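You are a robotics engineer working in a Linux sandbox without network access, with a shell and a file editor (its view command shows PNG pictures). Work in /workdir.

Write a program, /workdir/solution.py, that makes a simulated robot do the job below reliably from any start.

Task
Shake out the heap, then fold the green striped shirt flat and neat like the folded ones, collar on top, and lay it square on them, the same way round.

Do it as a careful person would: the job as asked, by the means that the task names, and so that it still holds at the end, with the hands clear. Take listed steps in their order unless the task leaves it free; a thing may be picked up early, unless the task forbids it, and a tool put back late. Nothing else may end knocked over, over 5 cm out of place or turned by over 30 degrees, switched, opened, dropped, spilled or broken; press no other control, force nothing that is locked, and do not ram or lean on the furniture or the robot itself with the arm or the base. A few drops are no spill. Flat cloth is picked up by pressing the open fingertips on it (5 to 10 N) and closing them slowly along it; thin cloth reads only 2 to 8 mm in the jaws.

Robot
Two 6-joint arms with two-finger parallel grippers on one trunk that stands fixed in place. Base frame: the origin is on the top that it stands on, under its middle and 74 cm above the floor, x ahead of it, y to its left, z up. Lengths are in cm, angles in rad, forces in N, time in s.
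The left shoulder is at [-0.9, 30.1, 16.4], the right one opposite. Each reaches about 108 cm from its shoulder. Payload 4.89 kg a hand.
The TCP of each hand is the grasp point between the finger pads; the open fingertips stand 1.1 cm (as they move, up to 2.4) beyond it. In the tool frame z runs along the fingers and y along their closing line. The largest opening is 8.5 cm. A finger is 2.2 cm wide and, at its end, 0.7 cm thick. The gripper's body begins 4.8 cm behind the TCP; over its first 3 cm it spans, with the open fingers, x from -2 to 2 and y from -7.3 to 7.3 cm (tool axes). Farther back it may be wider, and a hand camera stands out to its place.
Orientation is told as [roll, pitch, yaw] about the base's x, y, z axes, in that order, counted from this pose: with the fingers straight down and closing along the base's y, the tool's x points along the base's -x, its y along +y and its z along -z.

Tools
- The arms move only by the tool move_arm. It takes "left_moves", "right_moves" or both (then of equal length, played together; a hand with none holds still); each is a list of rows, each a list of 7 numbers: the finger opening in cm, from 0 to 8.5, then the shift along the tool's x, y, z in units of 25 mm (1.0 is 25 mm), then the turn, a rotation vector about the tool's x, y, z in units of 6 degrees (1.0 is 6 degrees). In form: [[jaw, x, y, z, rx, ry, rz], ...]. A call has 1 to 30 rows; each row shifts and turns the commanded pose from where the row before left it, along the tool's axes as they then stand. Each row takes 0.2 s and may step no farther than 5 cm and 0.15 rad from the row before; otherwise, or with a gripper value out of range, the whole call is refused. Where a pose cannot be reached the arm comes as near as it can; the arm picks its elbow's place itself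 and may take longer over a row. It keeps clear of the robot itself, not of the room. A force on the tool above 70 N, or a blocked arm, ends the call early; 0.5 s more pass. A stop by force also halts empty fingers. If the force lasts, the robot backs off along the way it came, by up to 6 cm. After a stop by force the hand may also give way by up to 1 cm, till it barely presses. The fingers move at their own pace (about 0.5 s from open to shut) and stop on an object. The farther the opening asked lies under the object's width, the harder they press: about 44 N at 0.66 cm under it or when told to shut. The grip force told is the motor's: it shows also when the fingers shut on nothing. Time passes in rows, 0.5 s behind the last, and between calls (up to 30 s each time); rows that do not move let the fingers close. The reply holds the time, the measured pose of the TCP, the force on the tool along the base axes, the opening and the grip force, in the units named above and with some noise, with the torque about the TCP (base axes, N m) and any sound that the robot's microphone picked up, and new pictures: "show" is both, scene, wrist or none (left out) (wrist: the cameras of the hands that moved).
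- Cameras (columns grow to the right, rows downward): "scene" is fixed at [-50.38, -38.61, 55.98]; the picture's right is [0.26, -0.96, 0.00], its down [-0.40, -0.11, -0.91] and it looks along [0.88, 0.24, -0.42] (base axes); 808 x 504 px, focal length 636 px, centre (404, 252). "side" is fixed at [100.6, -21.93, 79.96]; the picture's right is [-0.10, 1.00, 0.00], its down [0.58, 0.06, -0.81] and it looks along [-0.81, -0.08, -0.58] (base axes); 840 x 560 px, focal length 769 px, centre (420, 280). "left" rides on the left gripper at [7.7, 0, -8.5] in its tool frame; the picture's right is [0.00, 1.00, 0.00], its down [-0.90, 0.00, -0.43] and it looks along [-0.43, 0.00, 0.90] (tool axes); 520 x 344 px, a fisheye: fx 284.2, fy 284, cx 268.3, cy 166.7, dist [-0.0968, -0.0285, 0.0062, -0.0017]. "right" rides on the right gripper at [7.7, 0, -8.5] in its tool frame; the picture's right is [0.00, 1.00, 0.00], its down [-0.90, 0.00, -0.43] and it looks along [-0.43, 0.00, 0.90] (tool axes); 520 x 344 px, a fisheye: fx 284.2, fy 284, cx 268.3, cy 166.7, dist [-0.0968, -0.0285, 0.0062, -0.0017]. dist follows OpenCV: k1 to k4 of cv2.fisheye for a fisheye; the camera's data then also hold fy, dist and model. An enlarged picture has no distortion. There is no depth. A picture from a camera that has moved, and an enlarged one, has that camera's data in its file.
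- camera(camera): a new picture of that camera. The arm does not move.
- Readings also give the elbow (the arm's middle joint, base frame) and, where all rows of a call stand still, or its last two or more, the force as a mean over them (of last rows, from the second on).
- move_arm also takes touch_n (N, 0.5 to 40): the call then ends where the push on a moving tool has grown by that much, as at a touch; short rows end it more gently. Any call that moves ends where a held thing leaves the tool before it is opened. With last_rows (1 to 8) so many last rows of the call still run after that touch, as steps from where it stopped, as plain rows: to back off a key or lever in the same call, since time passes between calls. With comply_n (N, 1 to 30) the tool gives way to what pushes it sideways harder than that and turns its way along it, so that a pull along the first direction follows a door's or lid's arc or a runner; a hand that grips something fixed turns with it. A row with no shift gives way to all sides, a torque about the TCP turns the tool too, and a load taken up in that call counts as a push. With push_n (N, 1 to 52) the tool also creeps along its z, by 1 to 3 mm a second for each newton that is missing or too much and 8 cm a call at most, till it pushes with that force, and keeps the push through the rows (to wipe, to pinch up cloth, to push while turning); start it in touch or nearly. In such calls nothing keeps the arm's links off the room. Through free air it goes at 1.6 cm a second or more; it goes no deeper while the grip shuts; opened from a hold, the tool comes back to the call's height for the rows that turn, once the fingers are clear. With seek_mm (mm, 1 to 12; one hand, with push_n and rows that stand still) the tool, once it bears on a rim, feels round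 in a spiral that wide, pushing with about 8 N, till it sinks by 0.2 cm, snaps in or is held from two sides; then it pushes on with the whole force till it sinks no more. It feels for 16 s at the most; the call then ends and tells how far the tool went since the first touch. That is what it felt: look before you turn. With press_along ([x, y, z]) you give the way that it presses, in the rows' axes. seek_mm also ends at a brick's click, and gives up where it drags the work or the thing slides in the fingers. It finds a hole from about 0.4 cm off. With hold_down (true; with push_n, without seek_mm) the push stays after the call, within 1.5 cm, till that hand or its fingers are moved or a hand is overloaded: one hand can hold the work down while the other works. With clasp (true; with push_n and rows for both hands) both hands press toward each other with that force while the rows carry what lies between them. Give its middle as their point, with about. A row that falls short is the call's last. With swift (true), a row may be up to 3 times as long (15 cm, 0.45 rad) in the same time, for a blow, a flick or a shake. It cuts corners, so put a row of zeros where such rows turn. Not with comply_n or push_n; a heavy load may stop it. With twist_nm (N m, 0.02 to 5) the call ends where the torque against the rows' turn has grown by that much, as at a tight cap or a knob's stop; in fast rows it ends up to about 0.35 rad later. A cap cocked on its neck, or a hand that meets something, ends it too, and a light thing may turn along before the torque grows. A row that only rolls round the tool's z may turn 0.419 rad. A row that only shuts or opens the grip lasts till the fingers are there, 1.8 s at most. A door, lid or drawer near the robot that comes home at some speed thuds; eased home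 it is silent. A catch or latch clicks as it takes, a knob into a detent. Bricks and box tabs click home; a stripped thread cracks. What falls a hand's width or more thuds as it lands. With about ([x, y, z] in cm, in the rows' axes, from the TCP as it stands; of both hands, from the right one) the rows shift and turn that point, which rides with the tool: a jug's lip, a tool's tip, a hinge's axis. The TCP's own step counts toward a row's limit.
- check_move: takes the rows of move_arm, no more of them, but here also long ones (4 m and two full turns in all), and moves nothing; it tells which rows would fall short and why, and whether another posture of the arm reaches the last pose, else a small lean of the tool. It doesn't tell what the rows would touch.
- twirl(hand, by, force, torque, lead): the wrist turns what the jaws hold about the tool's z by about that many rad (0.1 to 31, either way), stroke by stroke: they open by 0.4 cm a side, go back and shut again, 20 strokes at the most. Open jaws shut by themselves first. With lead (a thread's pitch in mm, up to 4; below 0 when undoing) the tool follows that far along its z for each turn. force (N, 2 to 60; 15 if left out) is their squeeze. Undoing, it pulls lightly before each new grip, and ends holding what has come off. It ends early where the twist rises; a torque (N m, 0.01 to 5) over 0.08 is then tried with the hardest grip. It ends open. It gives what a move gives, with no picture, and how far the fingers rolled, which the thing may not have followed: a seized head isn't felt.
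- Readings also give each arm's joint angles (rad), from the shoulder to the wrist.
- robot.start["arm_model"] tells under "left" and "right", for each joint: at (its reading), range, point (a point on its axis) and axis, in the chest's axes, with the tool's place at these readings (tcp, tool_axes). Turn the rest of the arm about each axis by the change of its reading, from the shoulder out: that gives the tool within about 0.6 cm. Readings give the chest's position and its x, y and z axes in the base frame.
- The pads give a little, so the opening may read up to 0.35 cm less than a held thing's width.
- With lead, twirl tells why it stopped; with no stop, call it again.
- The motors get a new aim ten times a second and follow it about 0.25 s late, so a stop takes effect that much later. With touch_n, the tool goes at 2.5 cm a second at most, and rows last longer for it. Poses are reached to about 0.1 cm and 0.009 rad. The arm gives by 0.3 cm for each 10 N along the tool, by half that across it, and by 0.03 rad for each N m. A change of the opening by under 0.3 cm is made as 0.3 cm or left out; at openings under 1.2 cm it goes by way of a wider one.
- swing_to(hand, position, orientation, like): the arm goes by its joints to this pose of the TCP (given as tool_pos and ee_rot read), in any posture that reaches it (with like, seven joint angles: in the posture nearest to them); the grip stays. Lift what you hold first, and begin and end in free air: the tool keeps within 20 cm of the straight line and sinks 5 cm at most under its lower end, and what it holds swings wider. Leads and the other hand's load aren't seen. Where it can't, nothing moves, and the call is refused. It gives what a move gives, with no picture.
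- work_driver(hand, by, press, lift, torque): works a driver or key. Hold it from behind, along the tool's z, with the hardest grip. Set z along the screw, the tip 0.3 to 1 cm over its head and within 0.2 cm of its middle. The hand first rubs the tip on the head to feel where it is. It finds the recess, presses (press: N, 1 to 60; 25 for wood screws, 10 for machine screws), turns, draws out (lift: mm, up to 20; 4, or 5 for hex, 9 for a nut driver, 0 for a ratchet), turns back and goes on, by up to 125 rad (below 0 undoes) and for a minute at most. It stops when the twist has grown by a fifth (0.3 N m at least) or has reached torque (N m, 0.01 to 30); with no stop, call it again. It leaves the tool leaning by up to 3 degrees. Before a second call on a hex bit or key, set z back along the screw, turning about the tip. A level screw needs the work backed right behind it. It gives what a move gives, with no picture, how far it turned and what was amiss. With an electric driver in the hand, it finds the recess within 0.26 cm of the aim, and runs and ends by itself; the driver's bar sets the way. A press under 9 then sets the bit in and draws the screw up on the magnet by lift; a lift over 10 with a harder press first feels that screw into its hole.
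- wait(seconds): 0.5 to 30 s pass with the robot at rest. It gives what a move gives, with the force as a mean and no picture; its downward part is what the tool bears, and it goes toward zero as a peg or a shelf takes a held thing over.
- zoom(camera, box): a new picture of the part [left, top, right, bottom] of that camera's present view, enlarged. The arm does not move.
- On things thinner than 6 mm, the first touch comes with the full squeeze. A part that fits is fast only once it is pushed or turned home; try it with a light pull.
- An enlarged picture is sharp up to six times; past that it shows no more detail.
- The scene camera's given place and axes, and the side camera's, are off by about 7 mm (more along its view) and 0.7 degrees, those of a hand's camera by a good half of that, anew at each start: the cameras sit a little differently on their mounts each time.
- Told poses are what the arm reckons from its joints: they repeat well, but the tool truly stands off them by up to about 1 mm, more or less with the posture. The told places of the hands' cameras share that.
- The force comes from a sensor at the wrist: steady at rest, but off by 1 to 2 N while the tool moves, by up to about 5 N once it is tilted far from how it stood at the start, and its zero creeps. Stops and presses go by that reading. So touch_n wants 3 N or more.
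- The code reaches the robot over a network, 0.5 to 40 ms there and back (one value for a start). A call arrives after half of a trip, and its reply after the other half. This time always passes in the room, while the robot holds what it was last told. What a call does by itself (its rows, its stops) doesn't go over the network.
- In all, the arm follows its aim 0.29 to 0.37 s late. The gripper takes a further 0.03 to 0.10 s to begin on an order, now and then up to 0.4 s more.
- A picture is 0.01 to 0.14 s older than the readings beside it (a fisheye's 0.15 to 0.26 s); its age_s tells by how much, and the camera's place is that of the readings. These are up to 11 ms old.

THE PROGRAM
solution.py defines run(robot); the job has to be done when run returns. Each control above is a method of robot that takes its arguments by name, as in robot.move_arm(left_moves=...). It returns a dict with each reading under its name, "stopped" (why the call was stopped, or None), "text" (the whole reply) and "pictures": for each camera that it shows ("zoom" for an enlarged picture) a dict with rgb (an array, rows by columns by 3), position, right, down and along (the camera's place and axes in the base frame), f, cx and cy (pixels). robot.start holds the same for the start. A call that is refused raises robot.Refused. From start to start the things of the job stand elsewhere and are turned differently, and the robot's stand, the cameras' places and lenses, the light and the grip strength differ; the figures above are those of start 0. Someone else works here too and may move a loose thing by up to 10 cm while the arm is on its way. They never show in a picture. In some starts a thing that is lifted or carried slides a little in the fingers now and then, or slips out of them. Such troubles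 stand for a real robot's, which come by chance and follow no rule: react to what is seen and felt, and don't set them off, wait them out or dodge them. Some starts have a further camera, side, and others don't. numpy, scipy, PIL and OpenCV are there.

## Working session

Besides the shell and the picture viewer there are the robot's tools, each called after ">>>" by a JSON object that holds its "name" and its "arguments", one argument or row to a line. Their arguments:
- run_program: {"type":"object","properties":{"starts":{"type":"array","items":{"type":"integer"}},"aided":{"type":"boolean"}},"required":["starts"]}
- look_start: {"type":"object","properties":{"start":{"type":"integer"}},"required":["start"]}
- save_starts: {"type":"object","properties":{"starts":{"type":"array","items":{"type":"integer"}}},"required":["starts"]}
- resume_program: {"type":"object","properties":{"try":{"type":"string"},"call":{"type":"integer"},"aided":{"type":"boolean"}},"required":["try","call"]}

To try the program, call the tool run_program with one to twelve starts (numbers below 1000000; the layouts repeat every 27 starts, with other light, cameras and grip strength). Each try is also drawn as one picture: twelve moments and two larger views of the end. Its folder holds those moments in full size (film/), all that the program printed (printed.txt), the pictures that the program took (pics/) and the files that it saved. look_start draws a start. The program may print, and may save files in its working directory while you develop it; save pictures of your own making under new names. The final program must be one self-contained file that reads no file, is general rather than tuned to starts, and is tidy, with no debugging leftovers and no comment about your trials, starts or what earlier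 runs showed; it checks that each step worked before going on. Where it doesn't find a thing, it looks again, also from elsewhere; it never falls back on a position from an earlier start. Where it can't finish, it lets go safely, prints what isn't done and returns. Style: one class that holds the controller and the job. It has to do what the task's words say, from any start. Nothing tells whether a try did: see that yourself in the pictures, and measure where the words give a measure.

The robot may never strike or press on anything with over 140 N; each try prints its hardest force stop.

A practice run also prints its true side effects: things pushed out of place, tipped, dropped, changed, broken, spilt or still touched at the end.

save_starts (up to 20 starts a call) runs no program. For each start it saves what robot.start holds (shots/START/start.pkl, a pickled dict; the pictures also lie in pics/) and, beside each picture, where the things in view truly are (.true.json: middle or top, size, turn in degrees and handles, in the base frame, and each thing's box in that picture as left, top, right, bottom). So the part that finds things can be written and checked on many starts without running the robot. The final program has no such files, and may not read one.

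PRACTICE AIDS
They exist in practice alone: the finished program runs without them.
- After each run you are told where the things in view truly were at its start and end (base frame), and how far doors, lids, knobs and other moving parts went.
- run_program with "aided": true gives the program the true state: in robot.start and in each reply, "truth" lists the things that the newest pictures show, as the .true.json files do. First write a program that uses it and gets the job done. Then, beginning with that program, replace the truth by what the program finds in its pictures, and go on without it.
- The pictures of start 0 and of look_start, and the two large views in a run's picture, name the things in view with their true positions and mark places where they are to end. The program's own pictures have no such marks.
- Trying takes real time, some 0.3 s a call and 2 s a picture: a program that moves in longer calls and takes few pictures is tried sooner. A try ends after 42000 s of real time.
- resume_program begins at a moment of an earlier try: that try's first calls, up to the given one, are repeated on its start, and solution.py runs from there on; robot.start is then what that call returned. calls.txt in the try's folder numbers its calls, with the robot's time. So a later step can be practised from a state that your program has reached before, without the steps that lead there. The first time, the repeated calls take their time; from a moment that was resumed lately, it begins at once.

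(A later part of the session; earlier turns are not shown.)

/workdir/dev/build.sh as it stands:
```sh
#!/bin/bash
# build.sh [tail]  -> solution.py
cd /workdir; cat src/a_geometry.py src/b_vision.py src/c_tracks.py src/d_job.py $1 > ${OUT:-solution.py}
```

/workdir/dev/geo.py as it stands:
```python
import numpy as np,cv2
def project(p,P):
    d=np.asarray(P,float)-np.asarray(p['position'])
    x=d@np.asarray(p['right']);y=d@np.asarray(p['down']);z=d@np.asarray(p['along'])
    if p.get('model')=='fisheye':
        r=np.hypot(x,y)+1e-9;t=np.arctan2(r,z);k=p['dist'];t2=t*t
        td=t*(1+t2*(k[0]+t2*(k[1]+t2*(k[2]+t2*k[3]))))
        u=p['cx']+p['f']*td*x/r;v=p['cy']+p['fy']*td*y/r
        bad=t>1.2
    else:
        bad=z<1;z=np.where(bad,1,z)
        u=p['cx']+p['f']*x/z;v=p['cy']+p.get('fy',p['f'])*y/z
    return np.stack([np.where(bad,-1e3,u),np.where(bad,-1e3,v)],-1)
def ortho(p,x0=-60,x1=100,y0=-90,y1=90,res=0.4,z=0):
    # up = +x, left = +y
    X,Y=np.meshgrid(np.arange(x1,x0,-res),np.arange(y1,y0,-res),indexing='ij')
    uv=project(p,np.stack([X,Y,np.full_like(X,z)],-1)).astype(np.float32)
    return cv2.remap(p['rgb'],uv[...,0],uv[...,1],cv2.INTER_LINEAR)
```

```bash
cd /workdir && bash dev/build.sh && python -m py_compile solution.py && awk 'length>120' solution.py | wc -l && tail -5 solution.py && wc -l solution.py && cat src/a_geometry.py src/c_tracks.py
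```

```text
0
        print(f"Not done: the shirt is not {undone}.", *setbacks, sep="\n")


def run(robot):
    ShirtFolder(robot).run()
1280 solution.py
"""Shake out a striped shirt, fold it and lay it on the pile of folded ones.

Both hands lift the shirt by two tips of the heap, shake it and lay it down. They take it again by the hem and spread it
face up, then across its middle and lay it down doubled. Last they pinch it along one side, drape it on the pile so that
both sides end up underneath, and pat it flat. A look from above after every step decides what comes next.
Lengths are in cm, angles in rad.
"""
import contextlib
import itertools
from types import SimpleNamespace

import cv2
import numpy as np
from scipy import ndimage, optimize
from scipy.spatial.transform import Rotation

# The robot. The left arm is the mirror image of the right one.
HANDS = ("left", "right")
UP = np.array([0.0, 0.0, 1.0])
TOOL_DOWN = np.diag([-1.0, 1.0, -1.0])
MIRROR = {"left": np.array([1.0, -1.0, 1.0]), "right": np.ones(3)}
BASE = np.array([6.0, -42.0, 16.39])
UPPER_ARM, FOREARM, WRIST_SIDE, WRIST_LINK, TOOL_LENGTH, ARM_SIDE = 42.5, 39.2, 12.7, 10.0, 24.2, 13.4
JOINT_LOW = np.array([-2.9, -1.6, 0.33, -1.08, 0.3, -2.97])
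JOINT_HIGH = np.array([2.9, 1.9, 2.8, 4.7, 2.84, 2.97])
CAMERA, MIDDLE = np.array([7.7, 0.0, -8.5]), np.array([30.0, 0.0])
# The right hand's place and lean for a view of the table ahead of the robot and behind it.
SURVEYS = (((40, -22, 52), 0.44), ((32, -22, 58), 0.88))
# Capsules: base, shoulder, upper arm, elbow, forearm, three wrist links, camera, knuckles, fingers.
RADII = np.array([9.5, 9.0, 8.0, 8.0, 5.0, 4.7, 4.7, 4.5, 2.7, 2.3, 1.9])
MARGINS = np.array([0.5, 0.5, 0.5, 0.5, 1.2, 1.2, 0.5, 0, 0, 0, 2.5])
# How far the axes of the capsules, from the elbow to the knuckles, keep from the table and from the pile.
OFF_TABLE, OFF_PILE = np.array([9, 5.5, 5, 5, 4.5, 2.3, 1.5]), np.array([10, 7, 6.5, 6.5, 5, 2.7, 2])
# The post between the arms: foot, plate, mast and head.
POST = np.array([[[0, 0, 0], [0, 0, 4]], [[-9, 0, 10], [8, 0, 10]], [[0, 0, 10], [-16, 0, 80]],
                 [[-15, 0, 86], [-17, 0, 95]]], float)
POST_RADII = np.array([5.0, 3.0, 3.0, 9.0])


def vec(*a):
    return np.array(a, float)


def dot(a, b):
    return (a * b).sum(-1)


def unit(a):
    return a / (np.linalg.norm(a, axis=-1, keepdims=True) + 1e-9)


def heading(angle):
    return np.stack([np.cos(angle), np.sin(angle)], -1)


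def bearing(d):
    return np.arctan2(d[..., 1], d[..., 0])


def wrap(angle):
    return (angle + np.pi) % (2 * np.pi) - np.pi


def at(xy, z):
    xy = np.asarray(xy, float)[..., :2]
    return np.concatenate([xy, np.broadcast_to(np.asarray(z, float)[..., None], xy.shape[:-1] + (1,))], -1)


def turned(v, axis, angle):
    c, s = np.cos(angle)[..., None], np.sin(angle)[..., None]
    return v * c + np.cross(axis, v) * s + axis * dot(axis, v)[..., None] * (1 - c)


def tip_reach(jaw):
    """How far the fingertips stand beyond the TCP at this opening."""
    return 2.4 - 5.7 * (1 - np.sqrt(1 - ((np.asarray(jaw) / 2 - 0.52) / 5.7) ** 2))


def tool_axes(azimuth, lean=0.0, roll=0.0, flip=1.0):
    """Fingers down and closing along the azimuth; lean tilts about the closing line, roll moves the wrist along it."""
    azimuth, lean, roll, flip = np.broadcast_arrays(*(np.asarray(a, float) for a in (azimuth, lean, roll, flip)))
    y = at(heading(azimuth), 0.0)
    ridge = np.cross(UP, y)
    z = turned(turned(-UP + 0 * y, y, lean), ridge, roll)
    y = turned(y, ridge, roll) * flip[..., None]
    return np.stack([np.cross(y, z), y, z], -1)


def inverse(hand, p, R):
    """Joint angles (elbow up) for TCP poses, and how far each pose is inside the arm's range."""
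    m = MIRROR[hand]
    p, tx, tz = np.broadcast_arrays(p * m, R[..., 0] * m, R[..., 2] * m)
    w3 = p - TOOL_LENGTH * tz - BASE
    r = np.hypot(w3[..., 0], w3[..., 1])
    q1 = wrap(bearing(w3) - np.arcsin(np.clip(ARM_SIDE / r, -1, 1)))
    f = at(heading(q1), 0.0)
    side = np.cross(UP, f)
    pitch = np.arctan2(-dot(tz, f), -tz[..., 2])
    e = np.cos(pitch)[..., None] * f - np.sin(pitch)[..., None] * UP
    w1 = w3 - WRIST_LINK * e
    a, b = dot(w1, f), w1[..., 2]
    c3 = (a * a + b * b - UPPER_ARM ** 2 - FOREARM ** 2) / (2 * UPPER_ARM * FOREARM)
    q3 = np.arccos(np.clip(c3, -1, 1))
    q2 = np.arctan2(a, b) - np.arctan2(FOREARM * np.sin(q3), UPPER_ARM + FOREARM * np.cos(q3))
    q5 = np.arccos(np.clip(dot(tz, side), -1, 1))
    q6 = np.arctan2(dot(tx, np.cross(e, tz)), -dot(tx, e))
    q = np.stack([q1, q2, q3, q2 + q3 - pitch, q5, q6], -1)
    room = np.minimum(30 * np.minimum(q - JOINT_LOW, JOINT_HIGH - q).min(-1), r - ARM_SIDE - 2.5)
    return q, room


def forward(hand, q):
    """TCP position, tool axes and the end points of the capsules around the links."""
    q2, q3, q4, q5, q6 = (q[..., i:i + 1] for i in range(1, 6))
    f = at(heading(q[..., 0]), 0.0)
    side = np.cross(UP, f)
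    b = BASE + 0 * f
    elbow = b + UPPER_ARM * (np.sin(q2) * f + np.cos(q2) * UP)
    w1 = elbow + FOREARM * (np.sin(q2 + q3) * f + np.cos(q2 + q3) * UP) + (ARM_SIDE - WRIST_SIDE) * side
    pitch = q2 + q3 - q4
    e = np.cos(pitch) * f - np.sin(pitch) * UP
    w2 = w1 + WRIST_SIDE * side
    w3 = w2 + WRIST_LINK * e
    tz = -(np.sin(pitch) * f + np.cos(pitch) * UP) * np.sin(q5) + side * np.cos(q5)
    tx = -e * np.cos(q6) + np.cross(e, tz) * np.sin(q6)
    ty = np.cross(tz, tx)
    p = w3 + TOOL_LENGTH * tz
    ends = [(b - 14 * UP, b + UP), (b, b + 14.5 * side), (b + 13.8 * side, elbow + 13.8 * side),
            (elbow + 14.5 * side, elbow + side), (elbow + 0.7 * side, w1), (w1 - 1.5 * side, w2),
            (w2 - 1.5 * e, w3), (w3 - 1.5 * tz, p - 11 * tz), (p - 9 * tz + 7 * tx, p - 10 * tz - 5 * tx),
            (p - 6.3 * tz - 5.1 * ty, p - 6.3 * tz + 5.1 * ty), (p - 5 * tz, p + tz)]
    m = MIRROR[hand]
    tx, tz = tx * m, tz * m
    return p * m, np.stack([tx, np.cross(tz, tx), tz], -1), np.stack([np.stack(c, -2) for c in ends], -3) * m


def capsule_gap(a, ra, b, rb):
    """Smallest gap between two sets of capsules (..., n, 2, 3)."""
    a, b = a[..., :, None, :, :].astype(np.float32), b[..., None, :, :, :].astype(np.float32)
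    mul = lambda x, y: np.einsum("...i,...i->...", x, y)
    u, v, w = a[..., 1, :] - a[..., 0, :], b[..., 1, :] - b[..., 0, :], a[..., 0, :] - b[..., 0, :]
    uu, uv, vv, uw, vw = mul(u, u), mul(u, v), mul(v, v), mul(u, w), mul(v, w)
    s = np.clip((uv * vw - vv * uw) / (uu * vv - uv * uv + 1e-2), 0, 1)
    t = np.clip((uv * s + vw) / (vv + 1e-6), 0, 1)
    s = np.clip((uv * t - uw) / (uu + 1e-6), 0, 1)
    d = w + s[..., None] * u - t[..., None] * v
    return (np.sqrt(mul(d, d)) - ra[:, None] - rb).min((-1, -2))


def self_gap(links):
    """Gap of one arm to its own shoulder and to the post."""
    return np.minimum(capsule_gap(links[..., 6:, :, :], (RADII + MARGINS / 3)[6:], links[..., :3, :, :], RADII[:3]),
                      capsule_gap(links[..., 3:, :, :], RADII[3:], POST, POST_RADII))


def mutual_gap(a, b):
    return capsule_gap(a, RADII + MARGINS, b, RADII + MARGINS)


def stride(change):
    """The size of a change of both arms' joint angles; the joints near the hand count less."""
    return np.abs(change * (1, 1, 1, 0.6, 0.6, 0.3)).max((-1, -2))


def left_of(d):
    return np.stack([-d[..., 1], d[..., 0]], -1)


def place(frame, uv):
    """Points given along and across a frame (origin, axis), in the base frame."""
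    uv = np.asarray(uv, float)
    return frame[0] + uv[..., :1] * frame[1] + uv[..., 1:] * left_of(frame[1])


def local(frame, xy):
    d = xy[..., :2] - frame[0]
    return np.stack([dot(d, frame[1]), dot(d, left_of(frame[1]))], -1)


def mirrored(*uv):
    return np.array([(u, side * v) for u, v in uv for side in (1, -1)], float)


def outside(frame, half, xy):
    """How far points lie outside a rectangle; below zero inside it."""
    return (np.abs(local(frame, xy)) - half).max(-1)


def excess(x):
    return np.clip(x, 0, None)


def ring(centre, radius):
    return centre + radius * heading(np.arange(6) * np.pi / 3)


# The ways to handle the shirt.
#   jaw, push: the opening and the force of the pinch      thin: the least that the shut jaws should hold
#   closing: the jaws' direction against the line between the hands      swivels: other directions that will do
#   lean: how far the hands may lean as they come down on the cloth
#   length: what hangs below the hands      speed: cm a row      outline: where the shirt lies afterwards
#   path: how far short of their ends and how high the hands are as they lay it down
#   gather: the share by which the hands come together at the end      stiff: the cost of twisting the held cloth
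#   tilt: how far the wrists lean ahead at the end      firm: how much that matters
#   swings: how far back the hands go on that path, with room and without
def handling(**values):
    usual = dict(push=6, thin=0, closing=np.pi / 2, swivels=np.radians([0, 45, -45, 90]), length=0, gather=0, tilt=0,
                 firm=1.5, stiff=1, lean=0.6)
    return SimpleNamespace(**{**usual, **values})


DRAG = handling(jaw=6.5, speed=2.5, outline=mirrored((-12, 12), (12, 12)))
SHAKE = handling(jaw=3.5, length=29, speed=4.6, gather=0.22, tilt=0.26, firm=0.3, stiff=0,
                 path=[(35, 45), (35, 35), (24, 27), (9, 11), (2, 4.5), (0, 2.5)],
                 span=39, inset=2.0, laid=(27, 33), outline=mirrored((12, 21), (-15, 17)))
SPREAD = handling(jaw=3.0, closing=0.0, swivels=np.radians([0, 30, -30]), length=41, speed=4.3, tilt=0.2, stiff=0,
                  path=[(46, 50), (46, 42), (16.5, 12.5), (1.5, 3), (0, 1.5)],
                  side=13.2, inset=1.0, outline=mirrored((-22, 17), (12, 25), (22, 10)))
HALVE = handling(jaw=3.5, swivels=np.radians([0, 20, -20]), length=21, speed=3.6, tilt=0.4,
                 path=[(31, 27), (31, 22.5), (20, 17), (9, 10.3), (4.3, 6), (1.5, 3), (0, 1.5)],
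                 side=12.0, inset=1.3, outline=mirrored((-12, 17), (3, 23), (12, 10)))
DRAPE = handling(jaw=5.5, push=8, thin=0.64, swivels=np.radians([0, 20, -20]), length=27, speed=0.7, tilt=0.4,
                 path=[(4.5, 33), (4.5, 29), (10, 23.5), (17, 17), (9, 9.5), (1.5, 3), (0, 1.5)],
                 grips=vec((-8.2, 9.2), (6.4, 9.2)), ends=vec((-8, 7), (7.2, 7)), swings=(17, 14.5),
                 outline=mirrored((-12, 10), (12, 10)))
PAT = handling(jaw=0.5, firm=0, stiff=0, lean=0.8, corners=vec((-8.5, 7), (6, 7), (6, -7), (-8.5, -7)))

# The tilts (lean, roll) that a hand may take along a track, and the cost of what cannot be done.
TILTS = np.radians([(a, b) for a in range(-60, 61, 15) for b in range(-60, 61, 15) if np.hypot(a, b) < 62])
PINCH_COST = 16 * TILTS[:, 0] ** 4
TILT_CHANGE = ((TILTS[:, None] - TILTS) ** 2).sum(-1)
AWKWARD, BARRED = 3.5, 1e3
ELBOW_ROOM, ELBOW_SWING, OVERHANG = 17.0, 25.0, 10.0
MAST = vec(-5, 0)
ROUNDS = 30


def crowding(gap):
    return 0.05 * np.clip(3 - gap, 0, 3) ** 2 + (gap < 0) * (BARRED - 30 * gap)


def hand_track(style, grips, floor, keys, turns, onward, hang=0):
    """Fingertip points of the hands: above the grips, on them, through the keys and away."""
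    points, angles, hang_key = [at(grips, floor + 10), at(grips, floor)], [0.0, 0.0], 1
    ahead = np.sin(style.tilt) * onward
    for i, (key, turn) in enumerate(zip([*keys, keys[-1] + 8 * UP], [*turns, turns[-1]])):
        n = int(np.linalg.norm(key - points[-1], axis=-1).max() / 14) + 2
        points += list(np.linspace(points[-1], key, n)[1:])
        angles += list(np.linspace(angles[-1], turn, n)[1:])
        if i == hang:
            hang_key = len(points) - 1
    points = np.array(points)
    wrist, weight = np.zeros((len(points), 2)), np.full(len(points), 0.25)
    wrist[-4:], weight[1], weight[-2] = ahead, 2.5, style.firm
    azimuth = bearing(grips[-1] - grips[0]) + style.closing + np.array(angles)
    return SimpleNamespace(style=style, points=points, azimuth=azimuth, wrist=wrist, weight=weight, hang=hang_key)


def pinch_track(style, grips, floor=0.3):
    return hand_track(style, grips, floor, [at(grips, floor + 6)], [0.0], np.zeros(2))


def lay_track(style, grips, floor, ends, onward, base=0.0, slack=0.0, bulge=0.0, swing=np.inf):
    """Lift the cloth, take it round the mast and lay it out behind the hands as they sink onward to the ends."""
    back, top = style.path[0][0], base + style.path[0][1]
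    start = ends - back * onward
    here, there = grips.mean(0) - MAST, start.mean(0) - MAST
    turn = wrap(bearing(ends[-1] - ends[0]) - bearing(grips[-1] - grips[0]))
    first = bearing(grips[-1] - grips[0])
    if abs(turn) > 2.4 and np.sin(first + turn / 2) * (np.sin(first) + np.sin(first + turn)) < 0:
        turn -= 2 * np.pi * np.sign(turn)
    f = np.linspace(0, 1, int(max(np.linalg.norm(there - here) / 12, abs(turn) / 0.45)) + 2)[:, None]
    radius = (1 - f) * np.linalg.norm(here) + f * np.linalg.norm(there) + bulge * np.sin(np.pi * f)
    middle = MAST + radius * heading((1 - f) * bearing(here) + f * bearing(there))[:, 0]
    span = (1 - f) * np.linalg.norm(grips[-1] - grips[0]) + f * (np.linalg.norm(ends[-1] - ends[0]) - slack)
    half = span / 2 * heading(first + f * turn)[:, 0]
    keys = [at(grips, floor + 5), *at(np.stack([middle - half, middle + half], 1), top)]
    turns, hang = [0.0, *(f[:, 0] * turn)], len(keys) - 1
    sinking = [(min(b, swing), z) for b, z in style.path[0 if slack else 1:]]
    inward = style.gather * (ends.mean(0) - ends)
    keys += [at(ends - b * onward + np.interp(z, (2.5, 14), (1, 0)) * inward, base + z) for b, z in sinking]
    return hand_track(style, grips, floor, keys, turns + [turn] * len(sinking), onward, hang)


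def effort(*pairs):
    """A rough cost of reaching pairs of points in turn, each hand keeping to its own end of the pairs."""
    costs = []
    for order in (1, -1):
        cost = 0
        for pair in pairs:
            pair = pair[..., ::order, :]
            r = np.linalg.norm(pair - [(BASE * MIRROR[hand])[:2] for hand in HANDS], axis=-1)
            cost = cost + (excess(27 - r) ** 2 / 64 + excess(r - 76) ** 2 / 80 + excess(8 - pair[..., 0]) / 12).sum(-1)
            cost = cost + 4 * excess(0.3 - unit(pair[..., 0, :] - pair[..., 1, :])[..., 1]) ** 2
        costs.append(cost)
    return np.minimum(*costs)


def cheapest(choices, other=None):
    """The cheapest run of tilts through a hand's choices, clear of the other arm's links if they are given."""
    cost = choices.cost
    if other is not None:
        cost, open_ = cost.copy(), np.nonzero(cost < BARRED)
        cost[open_] += 0.5 * crowding(mutual_gap(choices.links[open_], other[open_[1]]))
    total, came_from = cost[:, 0], []
    for n in range(1, cost.shape[1]):
        onward = total[:, None] + choices.step[:, n - 1]
        came_from.append(onward.argmin(-1))
        total = onward.min(-1) + cost[:, n]
    layer, last = np.unravel_index(total.argmin(), total.shape)
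    tilts = [last]
    for before in came_from[::-1]:
        tilts.insert(0, before[layer, tilts[0]])
    n = np.arange(len(tilts))
    own = choices.cost[layer, n, tilts].sum() + choices.step[layer, n[:-1], tilts[1:], tilts[:-1]].sum()
    return SimpleNamespace(cost=own, total=total.min(), layer=choices.layers[layer],
                           **{name: getattr(choices, name)[layer, n, tilts] for name in ("p", "R", "q", "links")})
```

```bash
cd /workdir && cat src/b_vision.py && cat dev/unf_tail.py
```

```text
# The shirt: u runs from the hem to the collar, v across. Frames of folded shirts stand in their middle.
LENGTH, AREA, HALF_FOLD = 42.8, 1500.0, 21.2
STRIPE_FROM, STRIPE_TO, STRIPE_PITCH, STRIPE_WIDTH = 3.6, 33.4, 5.93, 3.2
PILE_TOP, THICKNESS = 5.0, 2.3
# Half the length and width of a folded shirt, of the board under the pile and of the table.
FOLDED, BOARD, TABLE = vec(11.2, 9.1), vec(13.5, 11.3), vec(60, 40)
CELL, FINGER_ROW = 0.25, 210


def grid(u0, u1, v0, v1, step):
    return np.stack(np.meshgrid(np.arange(u0, u1, step), np.arange(v0, v1, step), indexing="ij"), -1)


def front_print(u, v):
    """1 where the shirt's front is white, -1 where it is green, 0 on the number."""
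    stripe = (np.abs(np.abs(v) % STRIPE_PITCH - STRIPE_PITCH / 2) < STRIPE_WIDTH / 2) & (np.abs(v) < 2 * STRIPE_PITCH)
    white = stripe & (u > STRIPE_FROM) & (u < STRIPE_TO)
    return np.where((np.abs(v) < 1.4) & (np.abs(u - 25.5) < 3.8), 0.5, 2.0 * white - 1)


def pattern(uv, **layers):
    """Sample points with a weight for each layer of a top view; a perfect match scores 1."""
    total = sum(np.abs(w).sum() for w in layers.values())
    return SimpleNamespace(uv=uv.reshape(-1, 2), layers={k: w.ravel() / total for k, w in layers.items()})


def front_pattern(start):
    """The shirt spread out face up, from this far above its hem on."""
    uv = grid(max(start - 4, 0) + 1.25, 40.5, -19.75, 20, 0.5)
    u, v = uv[..., 0], np.abs(uv[..., 1])
    inside = np.where(v < 7, 1, 0.5 * ((v < 15) & (u < 36))) * (u > start + 1)
    around = (v > 17) & (u < 22) | (u < start - 1)
    return pattern(uv, tone=front_print(u, v) * inside, cloth=-0.5 * around)


def hem_pattern():
    uv = grid(-3.75, 12, -19.75, 20, 0.5)
    u, v = uv[..., 0], np.abs(uv[..., 1])
    inside, around = (u > 0.8) & (v < 14.8), (u < -0.8) | (v > 17)
    return pattern(uv, cloth=inside * np.where((u < 4) | (v > 11.5), 1, 0.1) - 1.0 * around,
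                   tone=-1.0 * (inside & (u < 2.5)))


def folded_pattern():
    uv = grid(-13.75, 14, -11.75, 12, 0.5)
    u, v = uv[..., 0], uv[..., 1]
    inside, around = (np.abs(u + 1) < 9.5) & (np.abs(v) < 8.3), (np.abs(uv) > FOLDED + 0.9).any(-1)
    return pattern(uv, tone=front_print(u + STRIPE_TO - 1.0, v) * inside, cloth=-1.0 * around)


def table_pattern():
    uv = grid(-63.5, 64, -43.5, 44, 1.0)
    out = (np.abs(uv) - TABLE).max(-1)
    return pattern(uv, edge=-np.sign(out) * (np.abs(out) < 4), floor=-0.2 * (out < 0))


FLAT, HALVED, HEM, PACKAGE = front_pattern(0), front_pattern(HALF_FOLD - 0.6), hem_pattern(), folded_pattern()
TABLE_TOP = table_pattern()


def project(picture, points):
    d = points - np.asarray(picture["position"])
    x, y, z = (d @ np.asarray(picture[k]) for k in ("right", "down", "along"))
    r = np.hypot(x, y) + 1e-9
    angle = np.arctan2(r, z)
    if picture.get("model") == "fisheye":
        radius = angle * np.polyval([*picture["dist"][::-1], 1], angle ** 2)
    else:
        radius = np.tan(np.minimum(angle, 1.2))
    scale = np.where(angle < 1.2, radius, 99) / r
    return picture["cx"] + picture["f"] * x * scale, picture["cy"] + picture.get("fy", picture["f"]) * y * scale


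def tilted(picture, tilt):
    """The picture with its camera turned about its own right and down axes."""
    names = ("right", "down", "along")
    axes = np.array([picture[name] for name in names])
    return {**picture, **dict(zip(names, Rotation.from_rotvec(tilt @ axes[:2]).apply(axes)))}


def mount_error(pictures, points):
    """The tilt at which two pictures from one place, turned against each other, show the same cloth at these points."""
    rows = np.array([project(picture, points)[1] for picture in pictures])
    points = points[((rows > 10) & (rows < FINGER_ROW)).all(0)]
    colours = [np.moveaxis(np.log(picture["rgb"] + 3.0), -1, 0) for picture in pictures]
    greens = [ndimage.gaussian_filter(np.clip(4 * (g - np.maximum(r, b)) - 0.3, 0, 1), 1.5) for r, g, b in colours]

    def shown(tilt):
        return [ndimage.map_coordinates(green, project(tilted(picture, tilt), points)[::-1], order=1, mode="nearest")
                for picture, green in zip(pictures, greens)]

    tilt = optimize.minimize(lambda tilt: np.abs(np.subtract(*shown(tilt))).sum() + 1e4 * tilt @ tilt, np.zeros(2),
                             method="Nelder-Mead", options=dict(initial_simplex=0.01 * np.eye(3, 2), xatol=2e-4)).x
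    first, second = shown(tilt)
    trusted = first.sum() > 250 and np.abs(first - second).sum() < 0.15 * first.sum() and np.linalg.norm(tilt) < 0.04
    return tilt if trusted else None


def top_view(picture, centre, half, z, cell=CELL):
    """The picture drawn on the level plane at height z and sorted by colour."""
    xy = centre + grid(-half, half, -half, half, cell)
    u, v = project(picture, at(xy, z))
    rgb = cv2.remap(cv2.GaussianBlur(picture["rgb"], (0, 0), 0.7), u.astype(np.float32), v.astype(np.float32),
                    cv2.INTER_LINEAR)
    r, g, b = np.moveaxis(np.log(rgb + 3.0), -1, 0)
    green = ndimage.binary_opening((g - r > 0.22) & (g > b), iterations=int(0.3 / cell) + 1)
    # The green tells how bright and how warm the light is, and so what white looks like in it.
    level, cast = np.median([g[green], (r - b)[green]], 1) if green.any() else (np.inf, 0)
    white = (np.abs(r - b - cast - 0.33) < 0.29) & (g > level - 0.1)
    white &= ~green & (ndimage.distance_transform_edt(~green) * cell < 4)
    if white.any():
        white &= r - b < np.median((r - b)[white]) + 0.17
    view = SimpleNamespace(xy=xy, cell=cell, z=z, eye=np.asarray(picture["position"], float), warmth=r - b, light=r,
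                           green=green, white=white)
    return keep_only(view, ndimage.binary_fill_holes(ndimage.binary_opening(green | white, iterations=2)))


def keep_only(view, mask):
    view.mask, view.points = mask, view.xy[mask]
    view.cloth = 2.0 * mask - 1
    view.tone = (1.0 * view.white - view.green) * mask
    return view


def area(view):
    return len(view.points) * view.cell ** 2


def seen_at(view, z):
    """Where the view's lines of sight cross another height."""
    return view.eye[:2] + (view.xy - view.eye[:2]) * (view.eye[2] - z) / (view.eye[2] - view.z)


def blobs(view, least):
    """Connected pieces of cloth with at least so much green in them, the largest first."""
    labels, n = ndimage.label(view.mask)
    area = np.bincount(labels[view.green & view.mask], minlength=n + 1) * view.cell ** 2
    return [labels == k for k in np.argsort(-area) if k and area[k] >= least]


def sample(view, layer, xy):
    return ndimage.map_coordinates(layer, np.moveaxis((xy - view.xy[0, 0]) / view.cell, -1, 0), order=1, mode="nearest")


def agreement(view, shape, frame):
    xy = place(frame, shape.uv)
    return sum(sample(view, getattr(view, name), xy) @ w for name, w in shape.layers.items())


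def match(view, shape):
    """The frame in which a pattern fits the view best, and its score."""
    skip = int(round(0.5 / view.cell))
    maps = {name: getattr(view, name)[::skip, ::skip].astype(np.float32) for name in shape.layers}
    middle = shape.uv.mean(0)
    reach = int(np.linalg.norm(shape.uv - middle, axis=1).max() * 2) + 2
    found = []
    for angle in np.radians(np.arange(0, 360, 5)):
        cells = np.round(2 * place((0, heading(angle)), shape.uv - middle)).astype(int) + reach
        score = 0
        for name, w in shape.layers.items():
            kernel = np.zeros((2 * reach + 1,) * 2, np.float32)
            np.add.at(kernel, tuple(cells.T), w)
            score = score + cv2.filter2D(maps[name], -1, kernel, borderType=cv2.BORDER_REPLICATE)
        i, j = np.unravel_index(score.argmax(), score.shape)
        found.append((score[i, j], *view.xy[i * skip, j * skip], 20 * angle))

    def frame(x):
        return place((x[:2], heading(x[2] / 20)), -middle), heading(x[2] / 20)

    x = np.array(max(found)[1:])
    best = optimize.minimize(lambda x: -agreement(view, shape, frame(x)), x, method="Nelder-Mead",
                             options=dict(initial_simplex=x + np.vstack([np.zeros(3), 0.6 * np.eye(3)]), xatol=0.03))
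    return frame(best.x), -best.fun


def extent(view, frame):
    """The lowest and the highest u and v of the cloth."""
    return np.percentile(local(frame, view.points), (0.2, 99.8), axis=0)


def face(view, frame):
    """-1 if the shirt shows its plain back above the hem, else 1."""
    return -1 if sample(view, view.tone + 0.6 * view.mask, place(frame, grid(5, 12, -11, 11, 0.5))).sum() < 0 else 1


def creases(view, frame):
    """The area of the edges that run across the stripes of a folded shirt, to the left and right of its number."""
    uv = grid(-9, -0.4, -7.75, 7.8, CELL)
    light = sample(view, view.light, place(frame, uv))[:, np.abs(uv[0, :, 1]) > 1.9]
    return (np.abs(light[3:] - light[:-3]) > 0.25).sum() * CELL ** 2


def farthest_tips(points):
    """Pairs of far apart corners of an outline, the farthest first."""
    hull = cv2.convexHull(points.astype(np.float32))[:, 0].astype(float)
    pairs = []
    for pair in sorted(itertools.combinations(hull, 2), key=lambda p: -np.linalg.norm(p[0] - p[1])):
        pair = np.array(pair)
        if all(min(np.abs(pair - p).max(), np.abs(pair[::-1] - p).max()) > 6 for p in pairs):
            pairs.append(pair)
    return pairs[:8]


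def neighbouring_tips(points):
    """Pairs of corners that are likely to share an edge: an end of the longest line and a corner that stands aside."""
    ends = farthest_tips(points)[0]
    aside = (points - ends[0]) @ left_of(ends[1] - ends[0])
    corners = points[sorted((aside.argmax(), aside.argmin()), key=lambda i: -abs(aside[i]))]
    pairs = [np.array([corner, end]) for corner in corners
             for end in ends[np.argsort(-np.linalg.norm(ends - corner, axis=1))]]
    return [pair for pair in pairs if np.linalg.norm(pair[1] - pair[0]) > 16]


def sleeve_tips(view, frame):
    """The ends of the sleeves; with the front up and the collar ahead, the first one lies on the left."""
    u, v = local(frame, view.points).T
    return view.points[[np.argmax(side * v - 0.3 * np.abs(u - 29)) for side in (1, -1)[::face(view, frame)]]]


def inside_tips(points, tips, depth):
    """Points this far in from tips of the cloth, in the middle of the cloth there."""
    middles = [points[np.linalg.norm(points - tip, axis=1) < 2 * depth].mean(0) for tip in tips]
    return tips + depth * unit(middles - tips)


def tiled(view):
    """Where the view shows the floor, which differs from the table by its net of dark joints."""
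    def grown(mask, reach):
        return ndimage.distance_transform_edt(~mask) * view.cell < reach

    lines = ndimage.grey_closing(view.light, 5) - view.light > 0.06
    lines &= ~grown((view.warmth < 0.15) | (view.light < 3.3), 1.5) & ~grown(view.green, 7)
    labels = ndimage.label(lines, np.ones((3, 3)))[0]
    return ~grown(~grown(lines & (np.bincount(labels.ravel())[labels] > 25), 7), 7)


def find_table(views):
    """The frame of the table, with the wall on its left. The table is warmer in colour than the floor and the wall."""
    def mean(layer):
        return np.mean([layer(view) for view in views], 0)

    edge = mean(lambda view: np.clip(10 * (view.warmth - ndimage.gaussian_filter(view.warmth, 3 / view.cell)), -1, 1))
    merged = SimpleNamespace(xy=views[0].xy, cell=views[0].cell, edge=edge, floor=mean(tiled))
    (centre, axis), _ = match(merged, TABLE_TOP)
    unlike_wall = merged.floor + mean(lambda view: np.clip(view.warmth, 0, 0.6))
    beyond = grid(-TABLE[0], TABLE[0], TABLE[1] + 4, TABLE[1] + 16, 1.0)
    frames = (centre, axis), (centre, -axis)
    return min(frames, key=lambda frame: sample(merged, unlike_wall, place(frame, beyond)).sum())


import json, os, traceback


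class Exp(ShirtFolder):
    def picture(s, hand):
        r = s.robot.camera(camera=hand); s.truth = next((t for t in r.get('truth') or [] if t['name'].startswith('green')), None)
        s.raw = r['pictures'][hand]; return s.raw

    def lay(s, plan, first=None):
        s.rec['widths'] = [s.state[h + '_width'] for h in plan.ways]; s.rec['style'] = 'shake' if plan.track.style is SHAKE else 'drag'
        s.rec['grips'] = plan.track.points[1, :, :2].round(1).tolist(); s.rec['ends'] = plan.track.points[-3, :, :2].round(1).tolist()
        s.rec['span'] = round(float(np.linalg.norm(s.pose('left')[0] - s.pose('right')[0])), 1)
        super().lay(plan, first)


def run(robot):
    seed = int(os.getcwd().split('start')[-1].split('_')[0]); rng = np.random.default_rng(seed); s = Exp(robot); s.survey(); memory = None
    for n in range(N_ROUNDS):
        s.rec = rec = dict(n=n)
        try:
            view = s.find_shirt()
            if not view: break
            hem, score = match(view, HEM)
            cv2.imwrite(f'v{n:02d}.png', s.raw['rgb'][..., ::-1]); json.dump({k: np.asarray(v).tolist() for k, v in s.raw.items() if k != 'rgb'}, open(f'v{n:02d}.json', 'w'))
            rec.update(hem=round(score, 3), area=round(area(view)), centre=((view.points.min(0) + view.points.max(0)) / 2).tolist(), own=s.truth and s.truth['own_corners'], hem_at=hem[0].tolist())
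            if n == N_ROUNDS - 1: continue
            if not s.shaken and s.last is not DRAG and (lambda p: not p or p.cost > AWKWARD)(s.plan(pinch_track(SHAKE, inside_tips(view.points, farthest_tips(view.points)[0], 2)))):
                rec['kind'] = 'drag'; s.shake_out(view, None); continue
            if not s.shaken or score > 0.93:
                edge = view.xy[view.mask & ~ndimage.binary_erosion(view.mask, iterations=12)]; pairs = [edge[rng.integers(len(edge), size=2)] for _ in range(200)]
                pairs = [('scramble', p) for p in pairs if np.linalg.norm(p[0] - p[1]) > (24 if s.shaken else 14)][:12]; memory = None
            else:
                pairs = POLICY(s, view, memory, rng)
            s.shaken = True
            for kind, tips in pairs:
                if s.shake_by(view, tips, False):
                    rec.update(kind=kind, tips=tips.tolist(), tried=[k for k, _ in pairs].index(kind))
                    if kind.startswith('nb') and 'ends' in rec: memory = np.array(rec['ends'][0])
                    break
            else:
                rec['kind'] = 'drag'; any(s.drag(view, t) for _, t in pairs[:3])
        except (RuntimeError, robot.Refused) as e:
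            rec['error'] = str(e); s.release()
        finally:
            with open('log.txt', 'a') as f: print(json.dumps(rec), file=f)


def POLICY(s, view, memory, rng):
    nb = [(f'nb{i}', p) for i, p in enumerate(neighbouring_tips(view.points))]
    if len(nb) > 1 and (nb[0][1][0] == nb[1][1][0]).all():
        swap = rng.random() < 0.5 if memory is None else np.linalg.norm(nb[1][1][1] - memory) < np.linalg.norm(nb[0][1][1] - memory)
        if swap: nb[:2] = nb[1::-1]
    k = s.misses // 2; pairs = nb + [(f'far{i}', p) for i, p in enumerate(farthest_tips(view.points))]
    return pairs[k:] + pairs[:k]


N_ROUNDS = 14
```

>>> {"name": "run_program", "arguments": {
  "starts": [241,242,244,245,246,247,248,249,250,251,252,253],
  "aided": false
}}

```text
start 241: the program ran to its end; ended at 207 s after 67 calls; force stops 0; side effects: none; picture: runs/054_start241/film.png
truly, at the start (base frame, cm): green striped shirt middle [50.8, -14.7, 3.2], its own corners (two of the hem, then the upper outer ends) [[56.3, -9.1, 0.1], [51.5, -14.5, 0.1], [40.4, -10.7, 0.1], [60.0, -16.8, 0.1]], the middle of its top edge [43.0, -18.7, 0.5], 21% lying open
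truly, at the end (base frame, cm): green striped shirt middle [16.7, 13.5, 6.2], its own corners (two of the hem, then the upper outer ends) [[11.4, 4.4, 5.1], [10.6, 7.3, 5.1], [15.5, 13.5, 5.4], [12.8, 11.6, 6.7]], the middle of its top edge [9.6, 5.4, 5.9], 28% lying open; folded striped shirt middle [16.6, 13.6, 3.9], turned 140.0 degrees; folded striped shirt middle [16.5, 14.4, 1.8], turned 137.0 degrees; shirt board middle [16.1, 13.8, 2.3], turned 138.0 degrees
The shirt lies folded on the pile.

start 242: the program ran to its end; ended at 218 s after 71 calls; force stops 0; side effects: none; picture: runs/054_start242/film.png
truly, at the start (base frame, cm): green striped shirt middle [27.4, -11.1, 3.2], its own corners (two of the hem, then the upper outer ends) [[34.9, -13.7, 0.1], [27.9, -11.7, 0.1], [26.5, -0.1, 0.1], [29.6, -20.4, 0.1]], the middle of its top edge [20.5, -5.9, 0.5], 21% lying open; folded striped shirt middle [30.5, 25.3, 3.9], turned 106.0 degrees; folded striped shirt middle [30.8, 26.0, 1.8], turned 103.0 degrees; shirt board middle [30.2, 25.7, 2.3], turned 105.0 degrees
truly, at the end (base frame, cm): green striped shirt middle [30.5, 25.2, 6.2], its own corners (two of the hem, then the upper outer ends) [[22.6, 21.1, 5.1], [22.7, 24.1, 6.0], [27.6, 23.9, 5.4], [29.7, 26.3, 6.9]], the middle of its top edge [19.4, 21.9, 5.0], 29% lying open; folded striped shirt middle [30.5, 25.2, 3.9], turned 106.0 degrees
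The shirt lies folded on the pile.

start 244: the program ran to its end; ended at 216 s after 72 calls; force stops 0; side effects: none; picture: runs/054_start244/film.png
truly, at the start (base frame, cm): green striped shirt middle [38.2, -15.6, 3.2], its own corners (two of the hem, then the upper outer ends) [[43.4, -9.5, 0.1], [38.9, -15.3, 0.1], [27.6, -12.3, 0.1], [47.6, -16.9, 0.1]], the middle of its top edge [30.8, -20.1, 0.5], 21% lying open
truly, at the end (base frame, cm): green striped shirt middle [14.4, 20.5, 6.2], its own corners (two of the hem, then the upper outer ends) [[8.3, 12.2, 5.1], [7.3, 16.4, 5.1], [15.5, 18.1, 6.6], [12.1, 19.6, 5.7]], the middle of its top edge [5.9, 12.7, 5.1], 28% lying open; folded striped shirt middle [14.3, 20.2, 3.9], turned 131.0 degrees; folded striped shirt middle [14.3, 21.0, 1.8], turned 128.0 degrees; shirt board middle [13.8, 20.4, 2.3], turned 129.0 degrees
The shirt lies folded on the pile.

start 245: the program ran to its end; ended at 273 s after 95 calls; force stops 0; side effects: none; picture: runs/054_start245/film.png
truly, at the start (base frame, cm): green striped shirt middle [21.7, 21.9, 3.2], its own corners (two of the hem, then the upper outer ends) [[14.0, 19.7, 0.1], [21.0, 22.1, 0.1], [28.6, 13.2, 0.1], [14.7, 28.2, 0.1]], the middle of its top edge [30.4, 21.5, 0.5], 21% lying open; folded striped shirt middle [22.4, -19.5, 3.9], turned -100.0 degrees; folded striped shirt middle [21.8, -20.0, 1.8], turned -103.0 degrees; shirt board middle [22.5, -20.0, 2.3], turned -101.0 degrees
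truly, at the end (base frame, cm): green striped shirt middle [22.4, -19.5, 6.1], its own corners (two of the hem, then the upper outer ends) [[32.1, -19.1, 5.1], [31.8, -23.4, 5.1], [23.7, -18.6, 5.2], [22.9, -22.7, 6.1]], the middle of its top edge [33.7, -21.0, 5.5], 29% lying open; folded striped shirt middle [22.4, -19.5, 3.9], turned -100.0 degrees; folded striped shirt middle [21.8, -20.0, 1.8], turned -103.0 degrees; shirt board middle [22.5, -20.0, 2.3], turned -101.0 degrees
The shirt lies folded on the pile.

start 246: the program ran to its end; ended at 206 s after 70 calls; force stops 0; side effects: none; picture: runs/054_start246/film.png
truly, at the start (base frame, cm): green striped shirt middle [45.0, -17.4, 3.2], its own corners (two of the hem, then the upper outer ends) [[50.3, -11.4, 0.1], [45.7, -17.2, 0.1], [34.5, -13.9, 0.1], [54.4, -18.9, 0.1]], the middle of its top edge [37.5, -21.8, 0.5], 21% lying open
truly, at the end (base frame, cm): green striped shirt middle [15.9, 18.5, 6.4], its own corners (two of the hem, then the upper outer ends) [[15.0, 7.1, 5.1], [16.1, 11.2, 5.1], [13.0, 18.7, 5.3], [11.7, 17.7, 6.3]], the middle of its top edge [9.6, 8.3, 5.4], 26% lying open; folded striped shirt middle [14.7, 17.7, 3.9], turned 154.0 degrees; folded striped shirt middle [14.4, 18.5, 1.8], turned 151.0 degrees; shirt board middle [14.2, 17.8, 2.3], turned 153.0 degrees
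The shirt lies folded on the pile.

start 247: the program ran to its end; ended at 198 s after 68 calls; force stops 0; side effects: none; picture: runs/054_start247/film.png
truly, at the start (base frame, cm): green striped shirt middle [40.7, -7.6, 3.2], its own corners (two of the hem, then the upper outer ends) [[45.1, -0.9, 0.1], [41.4, -7.2, 0.1], [29.8, -5.7, 0.1], [50.2, -7.6, 0.1]], the middle of its top edge [34.0, -13.0, 0.5], 20% lying open
truly, at the end (base frame, cm): green striped shirt middle [19.6, 21.0, 6.1], its own corners (two of the hem, then the upper outer ends) [[17.9, 10.1, 5.1], [15.4, 14.5, 5.1], [18.3, 19.2, 5.2], [17.0, 20.3, 6.7]], the middle of its top edge [14.3, 10.4, 5.5], 29% lying open; folded striped shirt middle [19.4, 20.2, 3.9], turned 152.0 degrees; folded striped shirt middle [19.1, 21.0, 1.8], turned 149.0 degrees; shirt board middle [18.8, 20.3, 2.3], turned 151.0 degrees
The shirt lies folded on the pile.

start 248: the program ran to its end; ended at 232 s after 72 calls; force stops 0; side effects: none; picture: runs/054_start248/film.png
truly, at the start (base frame, cm): green striped shirt middle [24.0, -26.0, 3.2], its own corners (two of the hem, then the upper outer ends) [[31.9, -27.1, 0.1], [24.6, -26.4, 0.1], [21.2, -15.2, 0.1], [27.9, -34.6, 0.1]], the middle of its top edge [16.2, -22.1, 0.5], 21% lying open; folded striped shirt middle [19.3, 20.4, 3.9], turned 105.0 degrees
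truly, at the end (base frame, cm): green striped shirt middle [19.6, 20.5, 6.1], its own corners (two of the hem, then the upper outer ends) [[10.7, 15.1, 5.1], [9.9, 19.8, 5.1], [15.2, 22.0, 5.4], [16.8, 23.6, 6.1]], the middle of its top edge [8.5, 16.9, 5.7], 28% lying open; folded striped shirt middle [19.3, 20.4, 3.9], turned 105.0 degrees; folded striped shirt middle [19.7, 21.1, 1.8], turned 102.0 degrees; shirt board middle [19.0, 20.8, 2.3], turned 104.0 degrees
The shirt lies folded on the pile.

start 249: the program ran to its end; ended at 732 s after 218 calls; force stops 0; side effects: none; picture: runs/054_start249/film.png
truly, at the start (base frame, cm): green striped shirt middle [29.8, -13.0, 3.2], its own corners (two of the hem, then the upper outer ends) [[37.7, -12.3, 0.1], [30.4, -13.3, 0.1], [24.4, -3.3, 0.1], [35.6, -20.5, 0.1]], the middle of its top edge [21.3, -11.1, 0.5], 21% lying open; folded striped shirt middle [32.2, 24.4, 3.9], turned 83.0 degrees; folded striped shirt middle [32.8, 24.9, 1.8], turned 81.0 degrees; shirt board middle [32.1, 24.9, 2.3], turned 82.0 degrees
truly, at the end (base frame, cm): green striped shirt middle [32.4, 23.6, 6.4], its own corners (two of the hem, then the upper outer ends) [[23.5, 23.5, 5.1], [22.4, 25.7, 5.1], [29.9, 24.1, 5.1], [30.6, 27.3, 7.4]], the middle of its top edge [21.2, 26.1, 6.5], 25% lying open; folded striped shirt middle [32.2, 24.3, 3.9], turned 83.0 degrees; folded striped shirt middle [32.8, 24.9, 1.8], turned 81.0 degrees; shirt board middle [32.1, 24.9, 2.3], turned 82.0 degrees
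The shirt lies folded on the pile.

start 250: the program ran to its end; ended at 262 s after 83 calls; force stops 0; side effects: none; picture: runs/054_start250/film.png
truly, at the start (base frame, cm): green striped shirt middle [16.0, -13.5, 3.2], its own corners (two of the hem, then the upper outer ends) [[21.0, -19.7, 0.1], [16.1, -14.3, 0.1], [21.0, -3.7, 0.1], [13.0, -22.6, 0.1]], the middle of its top edge [12.8, -5.4, 0.5], 21% lying open; folded striped shirt middle [44.5, 9.6, 3.9], turned 69.0 degrees; folded striped shirt middle [45.3, 9.9, 1.8], turned 67.0 degrees; shirt board middle [44.5, 10.1, 2.3], turned 68.0 degrees
truly, at the end (base frame, cm): green striped shirt middle [44.6, 8.8, 6.3], its own corners (two of the hem, then the upper outer ends) [[35.2, 10.2, 5.1], [35.9, 11.0, 5.1], [42.5, 9.8, 5.7], [44.0, 11.8, 7.0]], the middle of its top edge [34.6, 13.1, 5.3], 27% lying open; folded striped shirt middle [44.5, 9.2, 3.9], turned 69.0 degrees; folded striped shirt middle [45.3, 9.9, 1.8], turned 67.0 degrees; shirt board middle [44.5, 10.1, 2.3], turned 68.0 degrees
The shirt lies folded on the pile.

start 251: the program ran to its end; ended at 196 s after 68 calls; force stops 0; side effects: none; picture: runs/054_start251/film.png
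truly, at the start (base frame, cm): green striped shirt middle [38.5, -13.8, 3.2], its own corners (two of the hem, then the upper outer ends) [[44.1, -8.1, 0.1], [39.2, -13.6, 0.1], [28.2, -9.9, 0.1], [47.8, -15.8, 0.1]], the middle of its top edge [30.8, -17.9, 0.5], 21% lying open
truly, at the end (base frame, cm): green striped shirt middle [14.5, 18.4, 6.2], its own corners (two of the hem, then the upper outer ends) [[11.7, 7.8, 5.1], [9.3, 11.7, 5.1], [12.6, 17.1, 5.2], [11.1, 18.9, 6.1]], the middle of its top edge [7.8, 9.0, 5.3], 28% lying open; folded striped shirt middle [14.1, 18.0, 3.9], turned 145.0 degrees; folded striped shirt middle [13.9, 18.8, 1.8], turned 142.0 degrees; shirt board middle [13.6, 18.1, 2.3], turned 144.0 degrees
The shirt lies folded on the pile.

start 252: the program ran to its end; ended at 223 s after 72 calls; force stops 0; side effects: none; picture: runs/054_start252/film.png
truly, at the start (base frame, cm): green striped shirt middle [40.5, -16.2, 3.2], its own corners (two of the hem, then the upper outer ends) [[47.8, -12.9, 0.1], [41.2, -16.3, 0.1], [32.3, -8.8, 0.1], [48.4, -21.4, 0.1]], the middle of its top edge [31.9, -17.2, 0.5], 21% lying open
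truly, at the end (base frame, cm): green striped shirt middle [13.8, 19.3, 6.3], its own corners (two of the hem, then the upper outer ends) [[9.4, 12.0, 5.1], [7.8, 14.1, 5.1], [11.7, 19.8, 5.2], [11.3, 19.4, 7.3]], the middle of its top edge [4.1, 12.2, 5.0], 28% lying open; folded striped shirt middle [13.1, 19.2, 3.9], turned 131.0 degrees; folded striped shirt middle [13.1, 20.0, 1.8], turned 128.0 degrees; shirt board middle [12.6, 19.5, 2.3], turned 130.0 degrees
The shirt lies folded on the pile.

start 253: the program ran to its end; ended at 209 s after 71 calls; force stops 0; side effects: none; picture: runs/054_start253/film.png
truly, at the start (base frame, cm): green striped shirt middle [44.6, -23.6, 3.2], its own corners (two of the hem, then the upper outer ends) [[51.9, -20.4, 0.1], [45.3, -23.7, 0.1], [36.4, -16.1, 0.1], [52.5, -28.8, 0.1]], the middle of its top edge [35.9, -24.5, 0.5], 21% lying open; folded striped shirt middle [24.6, 13.2, 3.9], turned 122.0 degrees; folded striped shirt middle [24.8, 14.0, 1.8], turned 120.0 degrees; shirt board middle [24.2, 13.5, 2.3], turned 121.0 degrees
truly, at the end (base frame, cm): green striped shirt middle [24.6, 12.9, 6.1], its own corners (two of the hem, then the upper outer ends) [[17.4, 5.9, 5.1], [16.1, 9.8, 5.1], [22.1, 12.6, 5.6], [21.6, 14.4, 6.4]], the middle of its top edge [14.9, 6.7, 5.4], 28% lying open; folded striped shirt middle [24.6, 13.1, 3.9], turned 122.0 degrees
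The shirt lies folded on the pile.
```

```bash
cd /workdir && cat dev/final.py && OUT=/tmp/final.py bash dev/build.sh && python dev/final.py 054 "241:16.6,13.6,140 242:30.5,25.2,106 244:14.3,20.2,131 245:22.4,-19.5,-100 246:14.7,17.7,154 247:19.4,20.2,152 248:19.3,20.4,105 249:32.2,24.3,83 250:44.5,9.2,69 251:14.1,18.0,145 252:13.1,19.2,131 253:24.6,13.1,122" /tmp/f.jpg
```

```text
import sys,glob,json; sys.path.insert(0,'/workdir/dev')
from geo import *
# final.py RUN "n:x,y,yaw n:x,y,yaw" out: last wrist picture rectified (red: pile, blue: +2.5 cm) over a crop of the last film moment
S=400; cols=[]
for item in sys.argv[2].split():
    n,t=item.split(':'); *c,y=map(float,t.split(','))
    d=f'/workdir/runs/{sys.argv[1]}_start{n}'; f=sorted(glob.glob(d+'/pics/*_left.png')+glob.glob(d+'/pics/*_right.png'))[-1]
    p=json.load(open(f[:-3]+'json')); p['rgb']=cv2.imread(f); c=np.array(c); y=np.radians(y+90); a=np.array([np.cos(y),np.sin(y)]); b=np.array([-a[1],a[0]])
    g=np.linspace(17,-17,S); XY=c+g[:,None,None]*a+g[None,:,None]*b
    uv=project(p,np.concatenate([XY,np.full((S,S,1),7.0)],-1)).astype(np.float32); top=cv2.remap(p['rgb'],uv[...,0],uv[...,1],cv2.INTER_CUBIC)
    for m,col in((0,(0,0,255)),(2.5,(255,0,0))): cv2.rectangle(top,(int((17-9.45-m)*S/34),int((17-11.45-m)*S/34)),(int((17+9.45+m)*S/34),int((17+11.45+m)*S/34)),col,1)
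    cv2.putText(top,n,(4,16),0,.6,(0,255,255),1)
    im=cv2.imread(sorted(glob.glob(d+'/film/*.png'))[-1]); q=json.load(open(d+'/pics/000_scene.json')); P=np.r_[c,5]; u,v=project(q,P); s=im.shape[1]/808; u,v=u*s,v*s
    k=s*q['f']*19/np.linalg.norm(np.array(q['position'])-P); h=S/2
    side=cv2.warpAffine(im,np.array([[h/k,0,h-u*h/k],[0,h/k,h*.6-v*h/k]]),(S,int(S*.6)),flags=cv2.INTER_CUBIC)
    cols.append(np.vstack([top,side]))
while len(cols)%4: cols.append(0*cols[0])
cv2.imwrite(sys.argv[3],np.vstack([np.hstack(cols[i:i+4]) for i in range(0,len(cols),4)]),[1,88])
```

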